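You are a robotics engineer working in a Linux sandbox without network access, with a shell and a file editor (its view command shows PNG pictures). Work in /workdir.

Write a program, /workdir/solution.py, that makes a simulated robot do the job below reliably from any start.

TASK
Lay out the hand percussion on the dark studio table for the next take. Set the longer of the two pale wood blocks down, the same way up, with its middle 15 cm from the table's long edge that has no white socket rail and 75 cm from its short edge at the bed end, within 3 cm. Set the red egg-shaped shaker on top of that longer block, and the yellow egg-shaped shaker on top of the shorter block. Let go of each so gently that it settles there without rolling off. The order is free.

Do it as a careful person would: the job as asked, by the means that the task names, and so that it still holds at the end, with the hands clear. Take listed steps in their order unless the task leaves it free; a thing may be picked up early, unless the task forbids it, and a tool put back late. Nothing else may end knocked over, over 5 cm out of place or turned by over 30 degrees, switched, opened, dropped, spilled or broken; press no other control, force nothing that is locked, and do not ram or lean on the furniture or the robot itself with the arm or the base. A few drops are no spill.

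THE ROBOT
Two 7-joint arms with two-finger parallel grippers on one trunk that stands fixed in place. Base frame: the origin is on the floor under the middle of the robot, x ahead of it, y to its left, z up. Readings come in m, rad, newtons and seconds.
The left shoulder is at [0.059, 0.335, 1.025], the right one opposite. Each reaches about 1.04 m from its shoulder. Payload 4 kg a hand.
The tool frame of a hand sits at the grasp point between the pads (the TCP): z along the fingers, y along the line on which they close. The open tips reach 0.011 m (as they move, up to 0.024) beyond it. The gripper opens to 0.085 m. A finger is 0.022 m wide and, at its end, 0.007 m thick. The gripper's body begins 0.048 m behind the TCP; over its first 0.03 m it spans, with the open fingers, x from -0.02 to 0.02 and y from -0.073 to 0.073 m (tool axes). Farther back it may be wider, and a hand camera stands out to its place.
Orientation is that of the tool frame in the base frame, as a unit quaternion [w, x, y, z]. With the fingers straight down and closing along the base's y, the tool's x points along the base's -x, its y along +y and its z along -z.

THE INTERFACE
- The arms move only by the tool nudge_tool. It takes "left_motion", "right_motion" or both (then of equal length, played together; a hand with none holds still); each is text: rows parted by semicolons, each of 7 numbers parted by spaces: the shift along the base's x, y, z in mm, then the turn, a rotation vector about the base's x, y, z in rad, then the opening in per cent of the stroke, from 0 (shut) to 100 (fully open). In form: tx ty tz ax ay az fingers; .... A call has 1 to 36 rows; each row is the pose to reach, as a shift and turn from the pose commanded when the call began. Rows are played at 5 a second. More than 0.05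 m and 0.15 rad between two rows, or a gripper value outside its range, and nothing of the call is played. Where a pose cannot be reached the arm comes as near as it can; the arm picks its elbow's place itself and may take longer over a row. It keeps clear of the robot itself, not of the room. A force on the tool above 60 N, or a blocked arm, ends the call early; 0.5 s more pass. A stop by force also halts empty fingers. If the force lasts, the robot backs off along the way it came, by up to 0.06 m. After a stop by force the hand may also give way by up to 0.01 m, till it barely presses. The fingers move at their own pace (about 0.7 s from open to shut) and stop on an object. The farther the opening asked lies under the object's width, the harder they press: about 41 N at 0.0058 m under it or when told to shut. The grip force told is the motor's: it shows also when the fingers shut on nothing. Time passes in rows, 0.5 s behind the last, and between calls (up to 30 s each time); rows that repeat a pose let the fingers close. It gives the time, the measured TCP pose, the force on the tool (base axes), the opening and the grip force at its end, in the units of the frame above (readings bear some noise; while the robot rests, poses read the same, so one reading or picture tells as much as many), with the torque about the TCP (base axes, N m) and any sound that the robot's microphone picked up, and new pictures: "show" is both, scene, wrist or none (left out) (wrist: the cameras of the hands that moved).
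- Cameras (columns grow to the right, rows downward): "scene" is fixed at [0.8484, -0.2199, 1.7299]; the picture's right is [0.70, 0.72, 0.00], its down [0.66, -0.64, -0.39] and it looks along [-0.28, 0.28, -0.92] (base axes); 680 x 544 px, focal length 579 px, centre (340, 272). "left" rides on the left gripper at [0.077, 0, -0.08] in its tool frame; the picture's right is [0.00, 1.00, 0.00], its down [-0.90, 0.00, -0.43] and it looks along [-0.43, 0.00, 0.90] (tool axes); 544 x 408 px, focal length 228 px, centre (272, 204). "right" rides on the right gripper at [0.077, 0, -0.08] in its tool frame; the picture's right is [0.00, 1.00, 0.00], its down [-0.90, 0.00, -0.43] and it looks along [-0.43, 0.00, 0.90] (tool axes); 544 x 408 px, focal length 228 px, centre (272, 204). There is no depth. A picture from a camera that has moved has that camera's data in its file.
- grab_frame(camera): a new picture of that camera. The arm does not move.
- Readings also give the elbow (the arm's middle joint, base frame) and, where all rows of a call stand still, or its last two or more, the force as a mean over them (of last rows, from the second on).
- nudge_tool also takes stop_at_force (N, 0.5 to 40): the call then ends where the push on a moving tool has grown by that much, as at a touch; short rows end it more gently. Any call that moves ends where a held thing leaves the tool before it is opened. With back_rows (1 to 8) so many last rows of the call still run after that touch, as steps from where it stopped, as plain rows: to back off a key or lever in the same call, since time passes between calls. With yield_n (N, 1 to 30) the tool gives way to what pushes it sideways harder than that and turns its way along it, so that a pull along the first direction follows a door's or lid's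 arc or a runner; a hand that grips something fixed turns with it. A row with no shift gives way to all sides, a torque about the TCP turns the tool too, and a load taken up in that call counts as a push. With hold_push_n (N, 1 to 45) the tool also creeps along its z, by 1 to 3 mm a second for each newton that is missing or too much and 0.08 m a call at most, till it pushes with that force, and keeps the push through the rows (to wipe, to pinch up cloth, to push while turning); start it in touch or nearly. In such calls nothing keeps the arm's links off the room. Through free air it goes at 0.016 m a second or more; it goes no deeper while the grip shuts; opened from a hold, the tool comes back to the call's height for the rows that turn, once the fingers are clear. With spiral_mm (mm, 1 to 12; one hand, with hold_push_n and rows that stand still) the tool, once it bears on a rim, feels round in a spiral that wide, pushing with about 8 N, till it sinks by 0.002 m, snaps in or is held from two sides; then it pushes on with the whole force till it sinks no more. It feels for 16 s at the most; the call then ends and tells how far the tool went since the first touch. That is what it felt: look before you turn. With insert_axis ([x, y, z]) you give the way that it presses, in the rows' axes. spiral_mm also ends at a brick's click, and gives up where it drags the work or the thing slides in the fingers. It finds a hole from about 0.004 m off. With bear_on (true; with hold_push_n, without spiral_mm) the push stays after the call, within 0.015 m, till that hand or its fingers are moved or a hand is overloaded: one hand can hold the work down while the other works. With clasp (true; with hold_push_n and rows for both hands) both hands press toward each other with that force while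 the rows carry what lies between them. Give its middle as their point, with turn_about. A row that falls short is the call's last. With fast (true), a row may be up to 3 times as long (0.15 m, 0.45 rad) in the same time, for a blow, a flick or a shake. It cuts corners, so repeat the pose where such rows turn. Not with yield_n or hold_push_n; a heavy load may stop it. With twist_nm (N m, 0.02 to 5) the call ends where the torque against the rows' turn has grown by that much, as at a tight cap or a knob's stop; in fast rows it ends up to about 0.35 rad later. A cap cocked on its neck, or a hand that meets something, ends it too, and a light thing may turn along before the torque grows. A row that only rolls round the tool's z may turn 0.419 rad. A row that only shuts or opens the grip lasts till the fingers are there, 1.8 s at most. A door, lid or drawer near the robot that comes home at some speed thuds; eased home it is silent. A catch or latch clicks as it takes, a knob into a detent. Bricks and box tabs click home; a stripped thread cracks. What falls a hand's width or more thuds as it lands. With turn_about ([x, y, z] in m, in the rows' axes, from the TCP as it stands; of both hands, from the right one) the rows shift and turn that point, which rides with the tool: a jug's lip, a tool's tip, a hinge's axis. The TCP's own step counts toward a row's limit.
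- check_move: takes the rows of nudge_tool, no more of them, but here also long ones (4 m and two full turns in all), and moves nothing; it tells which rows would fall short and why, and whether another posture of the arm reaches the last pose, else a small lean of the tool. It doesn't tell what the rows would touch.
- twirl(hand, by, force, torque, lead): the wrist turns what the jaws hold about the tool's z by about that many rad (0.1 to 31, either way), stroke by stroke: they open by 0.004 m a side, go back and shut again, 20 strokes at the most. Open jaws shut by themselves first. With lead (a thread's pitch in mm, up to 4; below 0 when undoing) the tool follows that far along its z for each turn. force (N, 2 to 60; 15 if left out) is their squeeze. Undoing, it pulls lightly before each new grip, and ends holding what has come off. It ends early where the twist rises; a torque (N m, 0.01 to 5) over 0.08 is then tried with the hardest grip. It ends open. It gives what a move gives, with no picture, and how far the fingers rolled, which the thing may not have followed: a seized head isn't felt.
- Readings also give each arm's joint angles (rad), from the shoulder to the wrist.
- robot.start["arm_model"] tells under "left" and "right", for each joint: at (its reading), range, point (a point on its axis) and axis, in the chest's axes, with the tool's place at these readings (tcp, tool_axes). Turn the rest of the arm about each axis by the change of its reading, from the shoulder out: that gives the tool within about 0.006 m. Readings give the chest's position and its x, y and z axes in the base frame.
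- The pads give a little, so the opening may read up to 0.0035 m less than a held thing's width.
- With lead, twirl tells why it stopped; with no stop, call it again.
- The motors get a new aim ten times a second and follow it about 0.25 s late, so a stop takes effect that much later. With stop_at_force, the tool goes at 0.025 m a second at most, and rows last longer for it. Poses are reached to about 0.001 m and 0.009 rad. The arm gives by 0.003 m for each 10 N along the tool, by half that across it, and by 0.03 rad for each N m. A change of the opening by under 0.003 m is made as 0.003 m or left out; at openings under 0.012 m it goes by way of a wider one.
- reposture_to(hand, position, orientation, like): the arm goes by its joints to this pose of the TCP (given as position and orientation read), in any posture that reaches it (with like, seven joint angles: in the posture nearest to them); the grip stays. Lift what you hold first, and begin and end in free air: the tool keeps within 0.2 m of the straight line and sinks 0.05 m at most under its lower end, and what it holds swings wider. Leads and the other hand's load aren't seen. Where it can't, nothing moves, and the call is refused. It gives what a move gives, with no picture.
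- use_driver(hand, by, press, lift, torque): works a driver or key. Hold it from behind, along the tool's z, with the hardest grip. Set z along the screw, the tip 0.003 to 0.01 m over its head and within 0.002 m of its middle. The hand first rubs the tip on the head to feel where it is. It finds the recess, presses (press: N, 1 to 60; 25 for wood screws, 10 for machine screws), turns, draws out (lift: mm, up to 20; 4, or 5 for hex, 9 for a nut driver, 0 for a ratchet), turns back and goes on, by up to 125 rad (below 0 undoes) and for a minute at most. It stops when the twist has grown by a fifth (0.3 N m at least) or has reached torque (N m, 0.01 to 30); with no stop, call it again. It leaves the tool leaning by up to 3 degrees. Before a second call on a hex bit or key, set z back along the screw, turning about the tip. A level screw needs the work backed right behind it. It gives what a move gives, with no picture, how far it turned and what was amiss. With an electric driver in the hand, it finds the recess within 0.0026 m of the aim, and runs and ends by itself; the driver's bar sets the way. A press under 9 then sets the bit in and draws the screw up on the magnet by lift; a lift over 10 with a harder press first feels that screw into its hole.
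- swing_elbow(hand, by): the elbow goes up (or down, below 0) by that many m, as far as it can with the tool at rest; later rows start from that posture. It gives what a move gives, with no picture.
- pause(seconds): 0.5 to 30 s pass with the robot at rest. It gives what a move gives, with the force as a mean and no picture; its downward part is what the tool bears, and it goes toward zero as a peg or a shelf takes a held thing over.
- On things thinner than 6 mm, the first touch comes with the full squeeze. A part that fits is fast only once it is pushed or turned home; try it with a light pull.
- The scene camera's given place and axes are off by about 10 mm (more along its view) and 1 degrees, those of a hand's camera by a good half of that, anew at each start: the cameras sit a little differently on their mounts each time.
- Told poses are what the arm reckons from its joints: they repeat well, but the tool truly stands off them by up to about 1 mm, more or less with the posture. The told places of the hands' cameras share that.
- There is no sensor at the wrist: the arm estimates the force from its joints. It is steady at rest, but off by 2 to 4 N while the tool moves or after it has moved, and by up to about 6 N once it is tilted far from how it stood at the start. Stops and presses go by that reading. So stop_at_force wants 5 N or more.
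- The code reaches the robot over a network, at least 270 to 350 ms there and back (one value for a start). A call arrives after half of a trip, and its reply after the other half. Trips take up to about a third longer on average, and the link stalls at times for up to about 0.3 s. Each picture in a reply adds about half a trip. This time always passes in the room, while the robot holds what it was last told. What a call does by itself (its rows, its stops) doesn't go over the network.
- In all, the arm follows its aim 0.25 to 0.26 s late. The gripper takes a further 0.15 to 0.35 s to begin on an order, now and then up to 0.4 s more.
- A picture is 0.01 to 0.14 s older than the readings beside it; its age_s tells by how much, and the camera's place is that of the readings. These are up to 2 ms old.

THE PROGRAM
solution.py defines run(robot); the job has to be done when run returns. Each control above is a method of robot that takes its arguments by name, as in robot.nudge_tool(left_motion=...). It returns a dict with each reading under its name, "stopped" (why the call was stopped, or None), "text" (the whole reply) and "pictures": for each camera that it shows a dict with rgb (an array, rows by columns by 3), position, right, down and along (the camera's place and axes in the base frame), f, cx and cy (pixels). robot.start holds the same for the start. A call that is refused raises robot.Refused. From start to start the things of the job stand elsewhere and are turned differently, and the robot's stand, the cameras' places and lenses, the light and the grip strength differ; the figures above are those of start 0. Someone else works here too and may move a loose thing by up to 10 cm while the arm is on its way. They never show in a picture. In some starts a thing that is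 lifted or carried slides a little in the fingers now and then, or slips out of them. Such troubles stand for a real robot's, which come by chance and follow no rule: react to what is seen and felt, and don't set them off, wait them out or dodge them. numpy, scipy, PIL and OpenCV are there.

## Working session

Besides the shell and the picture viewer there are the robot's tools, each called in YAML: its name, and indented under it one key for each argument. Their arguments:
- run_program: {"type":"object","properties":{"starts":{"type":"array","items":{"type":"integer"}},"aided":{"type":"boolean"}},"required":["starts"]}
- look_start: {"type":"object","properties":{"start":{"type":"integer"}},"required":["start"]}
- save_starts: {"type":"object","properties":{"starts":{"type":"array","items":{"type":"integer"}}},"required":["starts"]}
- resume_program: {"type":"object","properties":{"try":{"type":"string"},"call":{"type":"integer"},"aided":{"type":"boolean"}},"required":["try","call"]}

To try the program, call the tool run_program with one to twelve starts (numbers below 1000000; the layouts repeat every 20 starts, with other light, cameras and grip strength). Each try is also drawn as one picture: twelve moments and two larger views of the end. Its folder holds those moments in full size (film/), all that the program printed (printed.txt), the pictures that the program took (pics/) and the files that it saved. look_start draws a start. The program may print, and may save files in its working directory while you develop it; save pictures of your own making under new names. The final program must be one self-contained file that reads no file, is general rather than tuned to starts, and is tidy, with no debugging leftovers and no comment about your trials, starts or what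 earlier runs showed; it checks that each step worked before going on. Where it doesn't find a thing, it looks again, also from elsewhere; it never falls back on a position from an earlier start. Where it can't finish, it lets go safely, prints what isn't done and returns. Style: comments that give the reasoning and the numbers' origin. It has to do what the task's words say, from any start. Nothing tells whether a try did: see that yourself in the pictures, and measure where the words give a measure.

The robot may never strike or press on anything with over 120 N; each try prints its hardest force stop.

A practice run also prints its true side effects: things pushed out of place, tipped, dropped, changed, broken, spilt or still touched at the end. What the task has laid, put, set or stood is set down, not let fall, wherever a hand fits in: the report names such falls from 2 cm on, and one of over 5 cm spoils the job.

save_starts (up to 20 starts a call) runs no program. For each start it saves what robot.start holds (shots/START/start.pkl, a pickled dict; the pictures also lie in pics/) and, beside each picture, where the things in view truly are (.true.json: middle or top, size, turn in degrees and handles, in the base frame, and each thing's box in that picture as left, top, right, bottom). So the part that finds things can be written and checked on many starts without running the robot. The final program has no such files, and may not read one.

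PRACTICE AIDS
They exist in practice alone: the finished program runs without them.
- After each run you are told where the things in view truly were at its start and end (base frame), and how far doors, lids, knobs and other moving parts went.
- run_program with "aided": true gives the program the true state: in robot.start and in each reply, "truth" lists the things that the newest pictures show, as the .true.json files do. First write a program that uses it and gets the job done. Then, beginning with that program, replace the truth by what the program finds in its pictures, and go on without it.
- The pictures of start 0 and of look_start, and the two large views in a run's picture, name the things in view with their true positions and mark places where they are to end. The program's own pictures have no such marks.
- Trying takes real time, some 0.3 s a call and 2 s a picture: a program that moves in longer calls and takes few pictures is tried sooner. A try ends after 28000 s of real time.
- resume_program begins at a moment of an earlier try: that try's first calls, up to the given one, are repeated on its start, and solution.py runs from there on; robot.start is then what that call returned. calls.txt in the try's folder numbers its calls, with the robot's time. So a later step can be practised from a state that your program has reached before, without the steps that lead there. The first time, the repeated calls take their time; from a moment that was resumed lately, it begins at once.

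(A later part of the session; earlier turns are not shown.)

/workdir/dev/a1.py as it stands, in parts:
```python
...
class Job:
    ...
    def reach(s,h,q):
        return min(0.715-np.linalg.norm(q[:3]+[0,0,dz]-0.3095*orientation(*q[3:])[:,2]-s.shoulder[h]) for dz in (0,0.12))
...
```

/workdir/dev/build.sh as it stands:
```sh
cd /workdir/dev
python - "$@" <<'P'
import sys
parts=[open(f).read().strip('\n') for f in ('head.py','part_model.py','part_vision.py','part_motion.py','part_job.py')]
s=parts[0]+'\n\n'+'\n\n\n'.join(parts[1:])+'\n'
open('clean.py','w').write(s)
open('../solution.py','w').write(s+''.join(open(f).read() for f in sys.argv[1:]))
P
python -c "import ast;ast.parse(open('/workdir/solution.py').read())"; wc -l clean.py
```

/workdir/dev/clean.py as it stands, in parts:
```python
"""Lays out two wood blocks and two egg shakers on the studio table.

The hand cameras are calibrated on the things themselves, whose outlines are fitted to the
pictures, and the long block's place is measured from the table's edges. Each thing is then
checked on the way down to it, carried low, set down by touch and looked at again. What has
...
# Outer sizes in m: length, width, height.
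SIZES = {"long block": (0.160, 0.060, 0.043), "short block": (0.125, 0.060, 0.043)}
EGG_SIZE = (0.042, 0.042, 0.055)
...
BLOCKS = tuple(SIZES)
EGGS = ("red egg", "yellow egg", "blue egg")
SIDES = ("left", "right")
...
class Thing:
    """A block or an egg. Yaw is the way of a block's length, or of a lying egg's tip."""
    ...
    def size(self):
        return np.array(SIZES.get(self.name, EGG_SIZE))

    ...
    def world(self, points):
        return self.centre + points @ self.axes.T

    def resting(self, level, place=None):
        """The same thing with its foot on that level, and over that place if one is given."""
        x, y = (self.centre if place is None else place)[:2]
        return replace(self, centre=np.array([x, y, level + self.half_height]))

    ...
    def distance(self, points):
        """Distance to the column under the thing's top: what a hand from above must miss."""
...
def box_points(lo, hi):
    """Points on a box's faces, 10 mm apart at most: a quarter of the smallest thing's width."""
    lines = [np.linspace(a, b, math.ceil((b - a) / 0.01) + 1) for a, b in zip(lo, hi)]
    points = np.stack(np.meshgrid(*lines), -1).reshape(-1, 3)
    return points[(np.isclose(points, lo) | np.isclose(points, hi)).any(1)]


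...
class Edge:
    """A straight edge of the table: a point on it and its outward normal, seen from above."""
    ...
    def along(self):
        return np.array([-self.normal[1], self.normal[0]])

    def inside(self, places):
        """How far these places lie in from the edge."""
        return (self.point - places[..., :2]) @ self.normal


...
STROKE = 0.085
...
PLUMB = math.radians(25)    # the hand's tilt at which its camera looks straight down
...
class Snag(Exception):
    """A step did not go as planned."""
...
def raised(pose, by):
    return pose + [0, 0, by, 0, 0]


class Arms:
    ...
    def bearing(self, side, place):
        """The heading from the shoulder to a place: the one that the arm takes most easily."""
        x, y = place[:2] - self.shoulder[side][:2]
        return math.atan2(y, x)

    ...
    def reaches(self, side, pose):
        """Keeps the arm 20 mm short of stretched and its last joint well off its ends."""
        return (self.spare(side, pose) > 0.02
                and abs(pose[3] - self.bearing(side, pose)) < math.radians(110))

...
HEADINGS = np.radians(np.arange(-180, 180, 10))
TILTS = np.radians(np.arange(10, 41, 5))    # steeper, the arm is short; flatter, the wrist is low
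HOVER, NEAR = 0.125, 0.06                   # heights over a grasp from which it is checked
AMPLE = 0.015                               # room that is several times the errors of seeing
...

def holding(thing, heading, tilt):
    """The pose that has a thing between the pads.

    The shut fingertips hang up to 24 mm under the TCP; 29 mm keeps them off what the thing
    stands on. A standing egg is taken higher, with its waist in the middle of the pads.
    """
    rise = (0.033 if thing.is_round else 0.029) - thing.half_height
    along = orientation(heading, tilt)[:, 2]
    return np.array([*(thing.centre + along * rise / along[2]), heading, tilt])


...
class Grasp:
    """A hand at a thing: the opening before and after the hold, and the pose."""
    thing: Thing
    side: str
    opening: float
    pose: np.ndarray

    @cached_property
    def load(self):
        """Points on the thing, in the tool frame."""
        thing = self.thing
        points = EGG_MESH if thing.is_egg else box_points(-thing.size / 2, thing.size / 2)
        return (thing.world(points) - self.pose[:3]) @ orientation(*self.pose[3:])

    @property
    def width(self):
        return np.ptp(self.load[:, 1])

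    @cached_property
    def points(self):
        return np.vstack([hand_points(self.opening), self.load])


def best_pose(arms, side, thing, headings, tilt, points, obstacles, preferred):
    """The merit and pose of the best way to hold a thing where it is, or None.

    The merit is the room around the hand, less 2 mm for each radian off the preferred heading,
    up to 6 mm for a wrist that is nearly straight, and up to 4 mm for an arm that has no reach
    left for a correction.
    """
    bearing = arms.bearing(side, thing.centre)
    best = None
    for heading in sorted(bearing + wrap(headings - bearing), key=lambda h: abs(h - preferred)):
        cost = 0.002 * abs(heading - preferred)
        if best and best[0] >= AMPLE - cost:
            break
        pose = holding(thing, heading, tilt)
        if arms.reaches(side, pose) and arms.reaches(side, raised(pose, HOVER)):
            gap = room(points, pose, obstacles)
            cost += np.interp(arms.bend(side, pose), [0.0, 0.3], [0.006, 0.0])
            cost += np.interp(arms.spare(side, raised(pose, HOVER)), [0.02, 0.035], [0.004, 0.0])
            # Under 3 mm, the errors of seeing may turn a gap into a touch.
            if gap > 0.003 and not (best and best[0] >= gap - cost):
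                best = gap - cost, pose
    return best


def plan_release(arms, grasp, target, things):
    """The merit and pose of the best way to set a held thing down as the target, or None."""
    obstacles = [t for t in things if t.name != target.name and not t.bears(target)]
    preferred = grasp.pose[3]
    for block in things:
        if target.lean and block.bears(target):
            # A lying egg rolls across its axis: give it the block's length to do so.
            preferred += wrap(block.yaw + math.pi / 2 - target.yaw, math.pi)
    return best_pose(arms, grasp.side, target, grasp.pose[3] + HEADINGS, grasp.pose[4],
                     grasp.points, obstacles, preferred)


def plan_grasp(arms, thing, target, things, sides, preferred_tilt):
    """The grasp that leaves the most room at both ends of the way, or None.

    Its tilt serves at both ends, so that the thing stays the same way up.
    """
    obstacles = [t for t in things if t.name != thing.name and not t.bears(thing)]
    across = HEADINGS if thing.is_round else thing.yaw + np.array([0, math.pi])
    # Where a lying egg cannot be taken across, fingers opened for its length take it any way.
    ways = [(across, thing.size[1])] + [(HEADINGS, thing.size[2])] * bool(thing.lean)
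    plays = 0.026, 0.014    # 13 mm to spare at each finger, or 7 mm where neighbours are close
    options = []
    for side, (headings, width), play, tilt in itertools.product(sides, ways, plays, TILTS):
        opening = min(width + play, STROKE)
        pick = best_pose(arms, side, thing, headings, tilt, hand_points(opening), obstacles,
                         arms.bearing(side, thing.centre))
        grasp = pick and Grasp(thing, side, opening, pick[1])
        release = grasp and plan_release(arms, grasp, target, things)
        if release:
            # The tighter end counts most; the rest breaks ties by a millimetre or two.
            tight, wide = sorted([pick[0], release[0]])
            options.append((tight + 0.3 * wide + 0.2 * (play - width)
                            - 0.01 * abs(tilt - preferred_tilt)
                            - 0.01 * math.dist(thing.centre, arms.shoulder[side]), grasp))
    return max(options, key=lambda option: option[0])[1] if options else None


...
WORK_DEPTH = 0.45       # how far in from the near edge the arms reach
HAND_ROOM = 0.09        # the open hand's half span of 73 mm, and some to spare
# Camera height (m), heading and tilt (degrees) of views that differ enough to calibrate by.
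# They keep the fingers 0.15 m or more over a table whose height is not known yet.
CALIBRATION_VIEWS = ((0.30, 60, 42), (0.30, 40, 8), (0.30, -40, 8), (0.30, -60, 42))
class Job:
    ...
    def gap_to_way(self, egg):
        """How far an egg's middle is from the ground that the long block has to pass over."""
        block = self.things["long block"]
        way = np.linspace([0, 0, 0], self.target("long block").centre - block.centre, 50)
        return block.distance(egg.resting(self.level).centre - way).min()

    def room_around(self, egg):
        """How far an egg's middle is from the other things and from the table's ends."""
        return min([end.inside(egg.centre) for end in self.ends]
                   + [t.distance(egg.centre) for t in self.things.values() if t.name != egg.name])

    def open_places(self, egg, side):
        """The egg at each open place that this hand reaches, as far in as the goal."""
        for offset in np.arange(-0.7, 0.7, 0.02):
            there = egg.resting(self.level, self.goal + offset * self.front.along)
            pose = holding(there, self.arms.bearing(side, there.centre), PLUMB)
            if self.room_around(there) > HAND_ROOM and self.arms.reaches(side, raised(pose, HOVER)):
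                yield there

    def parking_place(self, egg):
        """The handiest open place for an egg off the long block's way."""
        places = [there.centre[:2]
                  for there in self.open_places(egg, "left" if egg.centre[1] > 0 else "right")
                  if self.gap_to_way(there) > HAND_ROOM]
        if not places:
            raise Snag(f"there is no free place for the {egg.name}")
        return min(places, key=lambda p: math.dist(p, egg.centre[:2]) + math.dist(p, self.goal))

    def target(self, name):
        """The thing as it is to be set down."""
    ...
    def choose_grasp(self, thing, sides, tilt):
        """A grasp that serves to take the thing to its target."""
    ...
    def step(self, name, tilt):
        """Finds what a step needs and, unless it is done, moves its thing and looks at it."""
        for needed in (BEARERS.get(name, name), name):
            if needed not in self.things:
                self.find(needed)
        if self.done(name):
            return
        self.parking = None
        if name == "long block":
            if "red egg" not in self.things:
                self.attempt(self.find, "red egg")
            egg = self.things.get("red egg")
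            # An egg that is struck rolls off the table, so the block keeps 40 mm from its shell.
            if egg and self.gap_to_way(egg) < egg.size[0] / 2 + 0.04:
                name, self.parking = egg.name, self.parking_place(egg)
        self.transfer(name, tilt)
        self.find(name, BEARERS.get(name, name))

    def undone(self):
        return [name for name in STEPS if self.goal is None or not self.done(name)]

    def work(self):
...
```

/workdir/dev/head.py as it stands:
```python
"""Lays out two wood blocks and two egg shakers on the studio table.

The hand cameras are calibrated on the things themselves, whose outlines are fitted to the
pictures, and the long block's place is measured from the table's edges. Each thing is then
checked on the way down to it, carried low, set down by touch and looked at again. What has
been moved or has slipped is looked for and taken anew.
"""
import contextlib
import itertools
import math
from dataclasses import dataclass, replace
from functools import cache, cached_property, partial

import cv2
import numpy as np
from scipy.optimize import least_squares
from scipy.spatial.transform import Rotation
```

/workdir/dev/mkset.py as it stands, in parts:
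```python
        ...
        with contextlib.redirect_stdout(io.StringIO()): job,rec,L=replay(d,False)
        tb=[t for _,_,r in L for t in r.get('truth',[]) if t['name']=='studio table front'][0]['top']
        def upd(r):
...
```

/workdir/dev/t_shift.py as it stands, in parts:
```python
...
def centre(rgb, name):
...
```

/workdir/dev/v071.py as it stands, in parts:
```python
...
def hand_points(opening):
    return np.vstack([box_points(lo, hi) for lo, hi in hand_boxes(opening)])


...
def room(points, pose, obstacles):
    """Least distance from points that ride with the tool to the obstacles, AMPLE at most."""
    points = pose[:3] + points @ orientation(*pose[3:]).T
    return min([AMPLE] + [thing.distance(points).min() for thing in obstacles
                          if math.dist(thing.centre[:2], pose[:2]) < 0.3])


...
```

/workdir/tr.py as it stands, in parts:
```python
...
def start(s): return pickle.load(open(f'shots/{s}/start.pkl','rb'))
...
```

```bash
cd /workdir/dev && python - <<'P'
def sub(f,a,b):
    s=open(f).read(); assert s.count(a)==1,(f,a,s.count(a)); open(f,'w').write(s.replace(a,b))
sub('part_job.py','''        """The egg at each open place that this hand reaches, as far in as the goal."""
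        for offset in np.arange(-0.7, 0.7, 0.02):
            there = egg.resting(self.level, self.goal + offset * self.front.along)
            pose = holding(there, self.arms.bearing(side, there.centre), PLUMB)
            if self.room_around(there) > HAND_ROOM and self.arms.reaches(side, raised(pose, HOVER)):
                yield there

    def parking_place(self, egg):
        """The handiest open place for an egg off the long block's way."""
        places = [there.centre[:2]
                  for there in self.open_places(egg, "left" if egg.centre[1] > 0 else "right")
                  if self.gap_to_way(there) > HAND_ROOM]
        if not places:
            raise Snag(f"there is no free place for the {egg.name}")
        return min(places, key=lambda p: math.dist(p, egg.centre[:2]) + math.dist(p, self.goal))
''','''        """The egg at each place as far in as the goal that is free and in this hand's reach."""
        for offset in np.arange(-0.7, 0.7, 0.02):
            there = egg.resting(self.level, self.goal + offset * self.front.along)
            pose = holding(there, self.arms.bearing(side, there.centre), PLUMB)
            if self.room_around(there) > EGG_ROOM and self.arms.reaches(side, raised(pose, HOVER)):
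                yield there

    def parking_place(self, egg, tilt):
        """The roomiest place for an egg off the long block's way, and of those the handiest.

        None if the egg cannot be brought to a place with at least 20 mm more room than its own.
        """
        def lack(there):
            return sum(max(HAND_ROOM - gap, 0)
                       for gap in (self.room_around(there), self.gap_to_way(there)))

        def detour(there):
            return math.dist(there.centre, egg.centre) + math.dist(there.centre[:2], self.goal)

        best = min(self.open_places(egg, "left" if egg.centre[1] > 0 else "right"), default=egg,
                   key=lambda there: (lack(there), detour(there)))
        if (lack(best) < lack(egg) - 0.02
                and plan_grasp(self.arms, egg, best, self.things.values(), SIDES, tilt)):
            return best.centre[:2]
        return None
''')
sub('part_job.py','''            # An egg that is struck rolls off the table, so the block keeps 40 mm from its shell.
            if egg and self.gap_to_way(egg) < egg.size[0] / 2 + 0.04:
                name, self.parking = egg.name, self.parking_place(egg)
        self.transfer(name, tilt)
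''','''            # An egg that is struck rolls off the table, so it is taken out of the block's way.
            # Only if there is no better place for it is the block carried past it or over it.
            if egg and self.gap_to_way(egg) < EGG_ROOM:
                self.parking = self.parking_place(egg, tilt)
            if self.parking is not None:
                name = egg.name
        self.transfer(name, tilt)
''')
sub('part_job.py','''HAND_ROOM = 0.09        # the open hand's half span of 73 mm, and some to spare
''','''HAND_ROOM = 0.09        # the open hand's half span of 73 mm, and some to spare
EGG_ROOM = 0.061        # from an egg's middle: its radius and 40 mm, enough to fall over in
''')
P
bash build.sh; awk 'length>100' clean.py
cat > t_dead.py <<'P'
"""Planning only: teleports things along the planned transfers, with random moves by someone."""
import sys, json, glob, pickle, math, importlib, io, contextlib, collections, time
import numpy as np
from dataclasses import replace
S=importlib.import_module(sys.argv[1]); seed=int(sys.argv[2]); per=int(sys.argv[3])
layouts=[int(a) for a in sys.argv[4:]] or range(20)
rng=np.random.default_rng(seed)
def truth(n):
    out={}
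    for m in range(700+n,800,20):
        for f in glob.glob(f'/workdir/shots/{m}/pics/*.true.json'):
            for t in json.load(open(f))['things']:
                if t['name'] in ('wood block','egg shaker','studio table front'):
                    out[tuple(t.get('centre',t.get('top')))]=t
    ts=list(out.values()); top=[t for t in ts if 'top' in t][0]['top']
    things={}
    for t in ts:
        if 'top' in t: continue
        c=np.array(t['centre'],float)
        if t['name']=='wood block': name='long block' if t['size'][0]>0.15 else 'short block'
        elif abs(c[0]-top[0]+0.06)<0.002 and abs(c[1]-top[1]-0.12)<0.002: name='blue egg'
        else: name='red egg' if c[1]<top[1]-0.05 else 'yellow egg'
        things[name]=S.Thing(name,c,math.radians(t['yaw'])*(name in S.BLOCKS)).resting(0.725)
    assert len(things)==5,(n,things.keys())
    return top,things
class R: start=pickle.load(open('/workdir/shots/700/start.pkl','rb')); Refused=Exception
class Sim(S.Job):
    def find(self,name,*others):
        for n in (name,*others): self.things[n]=self.real[n]
    def rise(self,side): pass
    def stand_by(self,sides=None): pass
    def shove(self,name):
        t=self.real[name]
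        for _ in range(200):
            a=rng.uniform(0,math.tau); d=rng.uniform(0.04,0.10)
            u=replace(t,centre=t.centre+[d*math.cos(a),d*math.sin(a),0],yaw=t.yaw+rng.normal(0,0.1)*(not t.is_egg)).resting(0.725)
            pts=u.world(S.EGG_MESH if u.is_egg else S.box_points(-u.size/2,u.size/2))
            depth=self.front.inside(pts)
            if depth.min()>0.0 and depth.max()<0.29 and min(e.inside(pts).min() for e in self.ends)>0 and min(o.distance(pts).min() for o in self.real.values() if o.name!=name)>0.004:
                self.real[name]=u; self.things[name]=u; self.moves.append((name,u.centre[:2].round(3).tolist(),round(math.degrees(u.yaw)))); return
    def transfer(self,name,tilt):
        self.choose_grasp(self.things[name],S.SIDES,tilt)
        if self.shoves.get(name):
            self.shoves[name]-=1; self.shove(name); raise S.Snag(f'the {name} has moved')
        t=self.target(name)
        if name=='long block' and self.gap_to_way(self.real['red egg'])<0.061: self.notes.append('past egg %.0f'%(1000*self.gap_to_way(self.real['red egg'])))
        if self.parking is not None: self.notes.append('park')
        self.real[name]=self.things[name]=t
    def survey(self,shift): pass
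    def find_goal(self,shift): pass
fails=0; total=0; notes=collections.Counter()
for n in layouts:
    top,things=truth(n)
    for k in range(per):
        j=Sim(R); j.level=0.725; j.real=dict(things); j.things=dict(things); j.moves=[]; j.notes=[]
        j.goal=np.array([top[0]+0.02,top[1]+0.01])
        j.front=S.Edge(np.array([top[0]-0.13,top[1]]),np.array([-1.0,0]))
        j.ends=[S.Edge(np.array([top[0],top[1]+0.76]),np.array([0,1.0])),S.Edge(np.array([top[0],top[1]-0.74]),np.array([0,-1.0]))]
        j.shoves={'long block':int(rng.choice([1,1,2])),'red egg':int(rng.random()<0.2),'yellow egg':int(rng.random()<0.2)}
        buf=io.StringIO()
        with contextlib.redirect_stdout(buf): j.work()
        total+=1
        for x in j.notes:
            if x!='park': notes[(n,x)]+=1
        if j.undone():
            fails+=1; print('FAIL',n,j.undone(),j.moves,j.notes,set(buf.getvalue().splitlines()),flush=True)
print('fails',fails,'of',total,dict(notes))
P
export OMP_NUM_THREADS=1 OPENBLAS_NUM_THREADS=1
(time python t_dead.py v071 1 6 17 18 > /tmp/old.txt) 2>&1 | grep real & (time python t_dead.py clean 1 6 17 18 > /tmp/new.txt) 2>&1 | grep real; wait; cat /tmp/old.txt /tmp/new.txt | cut -c1-260
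```

```text
1369 clean.py
real	0m6.289s
real	0m8.037s
FAIL 17 ['long block', 'red egg'] [('yellow egg', [0.676, 0.023], 0), ('long block', [0.715, -0.549], 22)] ['park'] {'the long block has moved', 'the yellow egg has moved', 'there is no free place for the red egg'}
FAIL 17 ['long block', 'red egg'] [('red egg', [0.655, -0.124], 0), ('long block', [0.685, -0.549], 27)] ['park'] {'the red egg has moved', 'the long block has moved', 'there is no free place for the red egg'}
FAIL 17 ['long block', 'red egg'] [('long block', [0.755, -0.505], 32)] ['park'] {'the long block has moved', 'there is no free place for the red egg'}
FAIL 18 ['long block', 'red egg'] [('red egg', [0.709, -0.236], 0), ('long block', [0.791, -0.525], 22)] ['park'] {'there is no room or reach to move the red egg', 'the red egg has moved', 'the long block has moved'}
fails 4 of 12 {}
FAIL 18 ['long block', 'red egg'] [('red egg', [0.709, -0.236], 0), ('long block', [0.791, -0.525], 22)] ['park'] {'the long block has moved', 'the red egg has moved', 'there is no room or reach to move the long block'}
fails 1 of 12 {}
```

```bash
cd /workdir/dev && export OMP_NUM_THREADS=1 OPENBLAS_NUM_THREADS=1
python t_dead.py clean 2 30 0 1 2 3 4 5 6 7 8 18 > /tmp/a.txt 2>&1 & python t_dead.py clean 3 30 9 10 11 12 13 14 15 16 17 19 > /tmp/b.txt 2>&1; wait; cat /tmp/a.txt /tmp/b.txt | sed "s/'the [a-z ]* has moved',\? \?//g; s/there is no room or reach to move/NOROOM/g" | cut -c1-330
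```

```text
FAIL 0 ['long block', 'red egg'] [('long block', [0.741, -0.304], 23)] ['park'] {'NOROOM the long block', }
FAIL 3 ['long block', 'red egg'] [('long block', [0.8, -0.3], 22)] ['park'] {'NOROOM the long block', }
FAIL 5 ['long block', 'red egg'] [('red egg', [0.891, -0.079], 0), ('long block', [0.783, -0.457], 13)] ['park'] {'NOROOM the long block', }
FAIL 5 ['long block', 'red egg'] [('long block', [0.842, -0.391], 17), ('long block', [0.81, -0.457], 18)] ['park'] {'NOROOM the long block', }
FAIL 7 ['long block', 'red egg'] [('long block', [0.765, -0.453], 22)] ['park'] {'NOROOM the long block', }
FAIL 7 ['long block', 'red egg'] [('yellow egg', [0.74, 0.192], 0), ('long block', [0.795, -0.438], 25)] ['park'] {'NOROOM the long block', }
FAIL 7 ['long block', 'red egg'] [('yellow egg', [0.804, 0.254], 0), ('long block', [0.761, -0.449], 23)] ['park'] {'NOROOM the long block', }
FAIL 7 ['long block', 'red egg'] [('long block', [0.8, -0.434], 27)] ['park'] {'NOROOM the long block', }
FAIL 7 ['long block', 'red egg'] [('yellow egg', [0.88, 0.149], 0), ('long block', [0.788, -0.433], 12)] ['park'] {'NOROOM the long block', }
FAIL 18 ['yellow egg'] [('yellow egg', [0.771, 0.194], 0), ('long block', [0.845, -0.431], 12), ('long block', [0.821, -0.367], 14)] ['park'] {'NOROOM the yellow egg'}
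FAIL 18 ['long block', 'red egg'] [('long block', [0.802, -0.523], 24)] ['park'] {'NOROOM the long block', }
FAIL 18 ['long block', 'red egg'] [('long block', [0.804, -0.491], 19)] ['park'] {'NOROOM the long block', }
fails 12 of 300 {(3, 'past egg 29'): 1}
FAIL 13 ['long block', 'red egg'] [('long block', [0.824, -0.089], 16)] [] {'NOROOM the long block', }
FAIL 15 ['long block', 'red egg'] [('long block', [0.757, -0.319], 26)] ['park'] {'NOROOM the long block', }
FAIL 15 ['long block', 'red egg'] [('long block', [0.759, -0.313], 13)] ['park'] {'NOROOM the long block', }
FAIL 15 ['long block', 'red egg'] [('yellow egg', [0.699, 0.176], 0), ('long block', [0.801, -0.3], 10)] ['park'] {'NOROOM the long block', }
FAIL 15 ['long block', 'red egg'] [('red egg', [0.91, -0.049], 0), ('long block', [0.765, -0.311], 22)] ['park'] {'NOROOM the long block', }
FAIL 17 ['long block', 'red egg'] [('long block', [0.711, -0.548], 15), ('long block', [0.758, -0.584], 10)] ['park', 'park'] {'NOROOM the long block', }
FAIL 17 ['long block', 'red egg'] [('long block', [0.708, -0.555], 23), ('long block', [0.7, -0.609], 25)] ['park', 'park'] {'NOROOM the long block', }
FAIL 17 ['long block', 'red egg'] [('yellow egg', [0.685, 0.026], 0), ('long block', [0.764, -0.541], 10)] ['park'] {'NOROOM the long block', }
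fails 8 of 300 {(13, 'past egg 38'): 1, (13, 'past egg 39'): 1}
```

```bash
cd /workdir/dev && export OMP_NUM_THREADS=1 OPENBLAS_NUM_THREADS=1
sed 's/np.arange(10, 41, 5)/np.arange(0, 41, 5)/' clean.py > var_tilt.py
sed 's/< math.radians(110))/< math.radians(150) - pose[4])/' clean.py > var_head.py
sed 's/< math.radians(110))/< math.radians(150) - pose[4])/' var_tilt.py > var_both.py
show(){ sed "s/'the [a-z ]* has moved',\? \?//g; s/there is no room or reach to move/NOROOM/g; s/\['long block', 'red egg'\]//" "$@" | cut -c1-250; }
python t_dead.py var_tilt 5 30 3 5 7 13 15 17 18 > /tmp/a.txt 2>&1 & python t_dead.py var_head 5 30 3 5 7 13 15 17 18 > /tmp/b.txt 2>&1; wait
python t_dead.py var_both 5 30 3 5 7 13 15 17 18 > /tmp/c.txt 2>&1 & python t_dead.py clean 5 30 3 5 7 13 15 17 18 > /tmp/d.txt 2>&1; wait
echo tilt; show /tmp/a.txt; echo head; show /tmp/b.txt; echo both; show /tmp/c.txt; echo now; tail -1 /tmp/d.txt
```

```text
tilt
FAIL 3  [('yellow egg', [0.823, 0.121], 0), ('long block', [0.753, -0.31], 16)] ['park'] {'NOROOM the long block', }
FAIL 3  [('long block', [0.793, -0.301], 19)] ['park'] {'NOROOM the long block', }
FAIL 7  [('long block', [0.79, -0.434], 37)] ['park'] {'NOROOM the long block', }
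FAIL 13  [('long block', [0.817, -0.11], 26)] [] {'NOROOM the long block', }
FAIL 13  [('long block', [0.826, -0.089], 18)] [] {'NOROOM the long block', }
FAIL 15  [('yellow egg', [0.855, 0.219], 0), ('long block', [0.776, -0.31], 19)] ['park'] {'NOROOM the long block', }
FAIL 17  [('red egg', [0.756, -0.099], 0), ('long block', [0.715, -0.551], 12)] ['park'] {'NOROOM the long block', }
FAIL 18  [('long block', [0.755, -0.546], 19)] ['park'] {'NOROOM the long block', }
FAIL 18  [('long block', [0.811, -0.523], 20)] ['park'] {'NOROOM the long block', }
FAIL 18  [('red egg', [0.821, -0.321], 0), ('long block', [0.822, -0.52], 20)] ['park'] {'NOROOM the long block', }
FAIL 18  [('yellow egg', [0.762, 0.149], 0), ('long block', [0.802, -0.522], 14)] ['park'] {'NOROOM the long block', }
fails 11 of 210 {(7, 'past egg 31'): 1, (13, 'past egg 33'): 1, (13, 'past egg 38'): 1, (17, 'past egg 38'): 1, (18, 'past egg 32'): 1}
head
FAIL 3  [('yellow egg', [0.823, 0.121], 0), ('long block', [0.753, -0.31], 16)] ['park'] {'NOROOM the long block', }
FAIL 3  [('long block', [0.793, -0.301], 19)] ['park'] {'NOROOM the long block'}
FAIL 7  [('long block', [0.79, -0.434], 37)] ['park'] {'NOROOM the long block'}
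FAIL 13  [('long block', [0.817, -0.11], 26)] [] {'NOROOM the long block'}
FAIL 13  [('long block', [0.826, -0.089], 18)] [] {'NOROOM the long block'}
FAIL 15  [('yellow egg', [0.855, 0.219], 0), ('long block', [0.776, -0.31], 19)] ['park'] {'NOROOM the long block', }
FAIL 17  [('red egg', [0.756, -0.099], 0), ('long block', [0.715, -0.551], 12)] ['park'] {'NOROOM the long block'}
FAIL 18  [('long block', [0.755, -0.546], 19)] ['park'] {'NOROOM the long block'}
FAIL 18  [('long block', [0.811, -0.523], 20)] ['park'] {'NOROOM the long block'}
FAIL 18  [('red egg', [0.821, -0.321], 0), ('long block', [0.822, -0.52], 20)] ['park'] {'NOROOM the long block'}
FAIL 18  [('yellow egg', [0.762, 0.149], 0), ('long block', [0.802, -0.522], 14)] ['park'] {'NOROOM the long block', }
fails 11 of 210 {(7, 'past egg 31'): 1, (13, 'past egg 33'): 1, (13, 'past egg 38'): 1, (17, 'past egg 38'): 1, (18, 'past egg 32'): 1}
both
FAIL 3  [('yellow egg', [0.823, 0.121], 0), ('long block', [0.753, -0.31], 16)] ['park'] {'NOROOM the long block'}
FAIL 3  [('long block', [0.793, -0.301], 19)] ['park'] {'NOROOM the long block'}
FAIL 7  [('long block', [0.79, -0.434], 37)] ['park'] {'NOROOM the long block'}
FAIL 13  [('long block', [0.817, -0.11], 26)] [] {'NOROOM the long block'}
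FAIL 13  [('long block', [0.826, -0.089], 18)] [] {'NOROOM the long block'}
FAIL 15  [('yellow egg', [0.855, 0.219], 0), ('long block', [0.776, -0.31], 19)] ['park'] {'NOROOM the long block'}
FAIL 17  [('red egg', [0.756, -0.099], 0), ('long block', [0.715, -0.551], 12)] ['park'] {'NOROOM the long block'}
FAIL 18  [('long block', [0.755, -0.546], 19)] ['park'] {'NOROOM the long block'}
FAIL 18  [('long block', [0.811, -0.523], 20)] ['park'] {'NOROOM the long block'}
FAIL 18  [('red egg', [0.821, -0.321], 0), ('long block', [0.822, -0.52], 20)] ['park'] {'NOROOM the long block'}
FAIL 18  [('yellow egg', [0.762, 0.149], 0), ('long block', [0.802, -0.522], 14)] ['park'] {'NOROOM the long block'}
fails 11 of 210 {(7, 'past egg 31'): 1, (13, 'past egg 33'): 1, (13, 'past egg 38'): 1, (17, 'past egg 38'): 1, (18, 'past egg 32'): 1}
now
fails 11 of 210 {(7, 'past egg 31'): 1, (13, 'past egg 33'): 1, (13, 'past egg 38'): 1, (17, 'past egg 38'): 1, (18, 'past egg 32'): 1}
```

```bash
cd /workdir/dev && rm var_*.py && cat > t_one.py <<'P'
import sys; sys.argv=['x','clean','0','0','3']
exec(open('t_dead.py').read().split('fails=0')[0])
top,things=truth(3)
j=Sim(R); j.level=0.725; j.real=dict(things); j.things=dict(things); j.moves=[]; j.notes=[]
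j.goal=np.array([top[0]+0.02,top[1]+0.01])
j.front=S.Edge(np.array([top[0]-0.13,top[1]]),np.array([-1.0,0]))
j.ends=[S.Edge(np.array([top[0],top[1]+0.76]),np.array([0,1.0])),S.Edge(np.array([top[0],top[1]-0.74]),np.array([0,-1.0]))]
p=j.parking_place(things['red egg'],S.PLUMB); print('parked',p)
egg=j.things['red egg']=things['red egg'].resting(0.725,p)
b=j.things['long block']=S.Thing('long block',np.array([0.793,-0.301,0]),math.radians(19)).resting(0.725)
print('gap',b.distance(egg.centre), j.gap_to_way(egg), j.room_around(egg), j.parking_place(egg,S.PLUMB))
for tilt in (0,10,20,30,40):
    print(tilt,[ (int(round(math.degrees(h))),int(1000*S.room(S.hand_points(0.056),S.holding(egg,h,math.radians(tilt)),[b])),int(j.arms.reaches('right',S.raised(S.holding(egg,h,math.radians(tilt)),S.HOVER)))) for h in np.radians([-90,-80,-70,-60,0,20,90,100,110,120])])
P
python t_one.py
```

```text
parked [ 0.8  -0.36]
gap 0.028064573041560736 0.028064573041560736 0.028064573041560736 None
0 [(-90, 4, 0), (-80, 7, 0), (-70, 10, 0), (-60, 7, 0), (0, -14, 0), (20, -13, 0), (90, 4, 0), (100, 7, 0), (110, 10, 0), (120, 7, 0)]
10 [(-90, 1, 0), (-80, 3, 0), (-70, 5, 0), (-60, 3, 0), (0, -14, 1), (20, -13, 1), (90, 2, 0), (100, 8, 0), (110, 14, 0), (120, 7, 0)]
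20 [(-90, 0, 0), (-80, 0, 0), (-70, 0, 0), (-60, 0, 1), (0, -13, 1), (20, -13, 1), (90, 0, 0), (100, 7, 0), (110, 12, 0), (120, 5, 0)]
30 [(-90, -4, 0), (-80, -4, 0), (-70, -2, 1), (-60, -4, 1), (0, -14, 1), (20, -13, 1), (90, 0, 0), (100, 6, 0), (110, 11, 0), (120, 4, 0)]
40 [(-90, -9, 0), (-80, -9, 0), (-70, -4, 1), (-60, -9, 1), (0, -15, 1), (20, -13, 1), (90, 0, 0), (100, 6, 0), (110, 11, 0), (120, 4, 0)]
```

```bash
cd /workdir/dev && grep -n "def holding\|def best_pose\|def plan_release\|def plan_grasp\|class Grasp" part_*.py && python - <<'P'
def sub(f,a,b):
    s=open(f).read(); assert s.count(a)==1,(f,a,s.count(a)); open(f,'w').write(s.replace(a,b))
f='part_motion.py' if 'def holding' in open('part_motion.py').read() else 'part_job.py'
sub(f,'''def holding(thing, heading, tilt):
    """The pose that has a thing between the pads.
''','''def holding(thing, heading, tilt, offset=0.0):
    """The pose that has a thing between the pads, with them that far ahead of its middle.
''')
sub(f,'''    return np.array([*(thing.centre + along * rise / along[2]), heading, tilt])
''','''    ahead = offset * np.array([math.cos(heading), math.sin(heading), 0])
    return np.array([*(thing.centre + ahead + along * rise / along[2]), heading, tilt])
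''')
sub(f,'''    """A hand at a thing: the opening before and after the hold, and the pose."""
    thing: Thing
    side: str
    opening: float
    pose: np.ndarray
''','''    """A hand at a thing."""
    thing: Thing
    side: str
    opening: float      # before and after the hold
    hold: tuple         # tilt and offset, as `holding` takes them
    pose: np.ndarray
''')
sub(f,'''def best_pose(arms, side, thing, headings, tilt, points, obstacles, preferred):''',
      '''def best_pose(arms, side, thing, headings, hold, points, obstacles, preferred):''')
sub(f,'''        pose = holding(thing, heading, tilt)
''','''        pose = holding(thing, heading, *hold)
''')
sub(f,'''grasp.pose[3] + HEADINGS, grasp.pose[4],
''','''grasp.pose[3] + HEADINGS, grasp.hold,
''')
sub(f,'''    options = []
    for side, (headings, width), play, tilt in itertools.product(sides, ways, plays, TILTS):
        opening = min(width + play, STROKE)
        pick = best_pose(arms, side, thing, headings, tilt, hand_points(opening), obstacles,
                         arms.bearing(side, thing.centre))
        grasp = pick and Grasp(thing, side, opening, pick[1])
''','''    # A block can also be taken off its middle, to get the fingers past a neighbour.
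    holds = itertools.product(TILTS, [0.0] if thing.is_egg else OFFSETS)
    options = []
    for side, (headings, width), play, hold in itertools.product(sides, ways, plays, holds):
        opening = min(width + play, STROKE)
        pick = best_pose(arms, side, thing, headings, hold, hand_points(opening), obstacles,
                         arms.bearing(side, thing.centre))
        grasp = pick and Grasp(thing, side, opening, hold, pick[1])
''')
sub(f,'''            # The tighter end counts most; the rest breaks ties by a millimetre or two.
            tight, wide = sorted([pick[0], release[0]])
            options.append((tight + 0.3 * wide + 0.2 * (play - width)
                            - 0.01 * abs(tilt - preferred_tilt)
''','''            # The tighter end counts most, and an offset has to win a quarter of itself in room.
            # The rest breaks ties by a millimetre or two.
            tight, wide = sorted([pick[0], release[0]])
            tilt, offset = hold
            options.append((tight + 0.3 * wide - 0.25 * abs(offset) + 0.2 * (play - width)
                            - 0.01 * abs(tilt - preferred_tilt)
''')
sub(f,'''HOVER, NEAR = 0.125, 0.06 ''','''OFFSETS = 0.0, -0.03, 0.03, -0.05, 0.05     # along a block, with the pads well in from its ends
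HOVER, NEAR = 0.125, 0.06 ''')
P
bash build.sh; awk 'length>100' clean.py
python - <<'P'
s=open('/workdir/dev/t_dead.py').read()
s=s.replace("        self.choose_grasp(self.things[name],S.SIDES,tilt)\n","        g=self.choose_grasp(self.things[name],S.SIDES,tilt)\n        if getattr(g,'hold',(0,0))[1]: self.notes.append('offset %d%s'%(1000*g.hold[1],'' if self.moves else ' UNMOVED'))\n")
s=s.replace("notes[(n,x)]+=1","notes[x.split(' egg')[0]]+=1")
open('/workdir/dev/t_dead.py','w').write(s)
P
export OMP_NUM_THREADS=1 OPENBLAS_NUM_THREADS=1
show(){ sed "s/'the [a-z ]* has moved',\? \?//g; s/there is no room or reach to move/NOROOM/g; s/\['long block', 'red egg'\]//" "$@" | cut -c1-250; }
time (python t_dead.py clean 2 30 0 1 2 3 4 5 6 7 8 18 > /tmp/a.txt 2>&1 & python t_dead.py clean 3 30 9 10 11 12 13 14 15 16 17 19 > /tmp/b.txt 2>&1; wait); show /tmp/a.txt /tmp/b.txt
```

```text
part_motion.py:194:def holding(thing, heading, tilt):
part_motion.py:213:class Grasp:
part_motion.py:236:def best_pose(arms, side, thing, headings, tilt, points, obstacles, preferred):
part_motion.py:260:def plan_release(arms, grasp, target, things):
part_motion.py:272:def plan_grasp(arms, thing, target, things, sides, preferred_tilt):
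1376 clean.py
fails 0 of 300 {'offset 30': 5, 'offset -30': 8, 'past': 7, 'offset 50': 3, 'offset -50': 1}
fails 0 of 300 {'offset -30': 7, 'past': 9, 'offset -50': 1, 'offset 30': 1, 'offset 50': 2}
real	3m43.568s
user	6m47.831s
sys	0m2.585s
```

```bash
cd /workdir/dev && cat > tail_offset.py <<'P'


# ======== probe: the block is always taken off its middle
_run = run
def run(robot):
    global OFFSETS
    k = int(round(robot.start["left_position"][0] * 1e4))
    OFFSETS = [(-0.05, 0.05, -0.05, 0.05, -0.03, 0.03)[k % 6]]
    print("offset", OFFSETS)
    _run(robot)
P
python - <<'P'
import pickle
for n in range(700,730):
    k=int(round(pickle.load(open(f'/workdir/shots/{n}/start.pkl','rb'))["left_position"][0]*1e4))
    print(n,(-0.05, 0.05, -0.05, 0.05, -0.03, 0.03)[k%6],end='; ')
P
bash build.sh
```

```text
700 -0.03; 701 -0.05; 702 -0.03; 703 -0.05; 704 0.05; 705 0.03; 706 0.05; 707 0.05; 708 -0.05; 709 -0.03; 710 -0.05; 711 0.05; 712 -0.03; 713 0.05; 714 0.05; 715 -0.05; 716 -0.05; 717 0.05; 718 -0.05; 719 0.05; 720 0.05; 721 0.05; 722 -0.05; 723 0.05; 724 0.05; 725 0.05; 726 0.05; 727 0.05; 728 0.03; 729 -0.05; 1376 clean.py
```

run_program:
  starts: [477]
  aided: false

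```text
start 477: the program ran to its end; ended at 215 s after 85 calls; force stops 0; side effects: none; picture: runs/072_start477/film.png
truly, at the start (base frame, m): wood block middle [0.685, -0.492, 0.746], turned 20.0 degrees; studio table front top [0.73, 0.01, 0.725], turned 0.0 degrees; egg shaker middle [0.713, -0.11, 0.752], turned 12.0 degrees; egg shaker middle [0.62, 0.042, 0.752], turned -90.0 degrees; wood block middle [0.76, 0.205, 0.746], turned -82.0 degrees; egg shaker middle [0.67, 0.13, 0.752], turned 0.0 degrees
truly, at the end (base frame, m): wood block middle [0.752, 0.017, 0.746], turned 20.0 degrees; studio table front top [0.73, 0.01, 0.725], turned 0.0 degrees; egg shaker middle [0.752, 0.019, 0.795], turned 21.0 degrees; egg shaker middle [0.76, 0.207, 0.795], turned -91.0 degrees; wood block middle [0.76, 0.205, 0.746], turned -82.0 degrees; egg shaker middle [0.67, 0.13, 0.752], turned 0.0 degrees; rechargeable battery middle [0.897, -0.429, 0.735], turned -90.0 degrees; cassette middle [0.915, 0.39, 0.731], turned -86.0 degrees; rechargeable battery middle [0.925, -0.429, 0.735], turned -90.0 degrees; purple instrument cable plug middle [0.941, -0.335, 0.731], turned -91.0 degrees; red patch cable plug middle [0.929, 0.236, 0.729], turned -91.0 degrees; purple instrument cable plug middle [0.941, -0.265, 0.731], turned 91.0 degrees; parts tray middle [0.925, -0.46, 0.734], turned -90.0 degrees; nine volt battery middle [0.925, -0.495, 0.737], turned 0.0 degrees; alkaline battery middle [0.953, -0.429, 0.735], turned -90.0 degrees; green patch cable plug middle [0.929, -0.187, 0.729], turned -91.0 degrees
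truly, parts that move: drum machine step eight button slides from 0 (shut) to 3 (open) mm: -0 at the start, -0 to -0 on the way, -0 at the end; drum machine step seven button slides from 0 (shut) to 3 (open) mm: -0 at the start, -0 to -0 on the way, -0 at the end; practice pad power button slides from 0 (shut) to 3 (open) mm: -0 at the start, -0 to -0 on the way, -0 at the end; drum machine step one button slides from 0 (shut) to 3 (open) mm: -0 at the start, -0 to -0 on the way, -0 at the end; drum machine step two button slides from 0 (shut) to 3 (open) mm: -0 at the start, -0 to -0 on the way, -0 at the end; drum machine step three button slides from 0 (shut) to 3 (open) mm: -0 at the start, -0 to -0 on the way, -0 at the end; drum machine step four button slides from 0 (shut) to 3 (open) mm: -0 at the start, -0 to -0 on the way, -0 at the end; drum machine step five button slides from 0 (shut) to 3 (open) mm: -0 at the start, -0 to -0 on the way, -0 at the end
done: the yellow egg is on the short block
done: the long block is at its place
done: the red egg is on the long block
```

```bash
cd /workdir && cmp solution.py dev/clean.py && tail -3 runs/071_start477/calls.txt
```

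```text
62 164.0 s nudge_tool
63 166.6 s nudge_tool
64 169.2 s nudge_tool
```

resume_program:
  try: "071_start477"
  call: 64
  aided: false

```text
start 477: the program ran to its end; ended at 343 s after 69 calls; force stops 0; side effects: none; picture: runs/073_start477/film.png
truly, at the start (base frame, m): wood block middle [0.685, -0.492, 0.746], turned 20.0 degrees; studio table front top [0.73, 0.01, 0.725], turned 0.0 degrees; egg shaker middle [0.713, -0.11, 0.752], turned 12.0 degrees; egg shaker middle [0.62, 0.042, 0.752], turned -90.0 degrees; wood block middle [0.76, 0.205, 0.746], turned -82.0 degrees; egg shaker middle [0.67, 0.13, 0.752], turned 0.0 degrees
truly, at the end (base frame, m): wood block middle [0.752, 0.018, 0.746], turned 18.0 degrees; studio table front top [0.73, 0.01, 0.725], turned 0.0 degrees; egg shaker middle [0.752, 0.019, 0.795], turned 31.0 degrees; egg shaker middle [0.761, 0.206, 0.795], turned -91.0 degrees; wood block middle [0.76, 0.205, 0.746], turned -82.0 degrees; egg shaker middle [0.67, 0.13, 0.752], turned 0.0 degrees; rechargeable battery middle [0.897, -0.429, 0.735], turned -90.0 degrees; cassette middle [0.915, 0.39, 0.731], turned -86.0 degrees; rechargeable battery middle [0.925, -0.429, 0.735], turned -90.0 degrees; purple instrument cable plug middle [0.941, -0.335, 0.731], turned -91.0 degrees; purple instrument cable plug middle [0.941, -0.265, 0.731], turned 91.0 degrees; red patch cable plug middle [0.929, 0.236, 0.729], turned -91.0 degrees; parts tray middle [0.925, -0.46, 0.734], turned -90.0 degrees; nine volt battery middle [0.925, -0.495, 0.737], turned 0.0 degrees; green patch cable plug middle [0.929, -0.187, 0.729], turned -91.0 degrees; alkaline battery middle [0.953, -0.429, 0.735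], turned -90.0 degrees
truly, parts that move: practice pad power button slides from 0 (shut) to 3 (open) mm: -0 at the start, -0 to -0 on the way, -0 at the end; battery tester test button slides from 0 (shut) to 3 (open) mm: -0 at the start, -0 to -0 on the way, -0 at the end; drum machine step eight button slides from 0 (shut) to 3 (open) mm: -0 at the start, -0 to -0 on the way, -0 at the end; drum machine step seven button slides from 0 (shut) to 3 (open) mm: -0 at the start, -0 to -0 on the way, -0 at the end; drum machine step one button slides from 0 (shut) to 3 (open) mm: -0 at the start, -0 to -0 on the way, -0 at the end; drum machine step two button slides from 0 (shut) to 3 (open) mm: -0 at the start, -0 to -0 on the way, -0 at the end; drum machine step three button slides from 0 (shut) to 3 (open) mm: -0 at the start, -0 to -0 on the way, -0 at the end; drum machine step four button slides from 0 (shut) to 3 (open) mm: -0 at the start, -0 to -0 on the way, -0 at the end
there is no room or reach to move the yellow egg
done: the yellow egg is on the short block
done: the long block is at its place
done: the red egg is on the long block
```

```bash
cd /workdir/dev && cp clean.py v073.py && bash build.sh tail_offset.py
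```

```text
1376 clean.py
```

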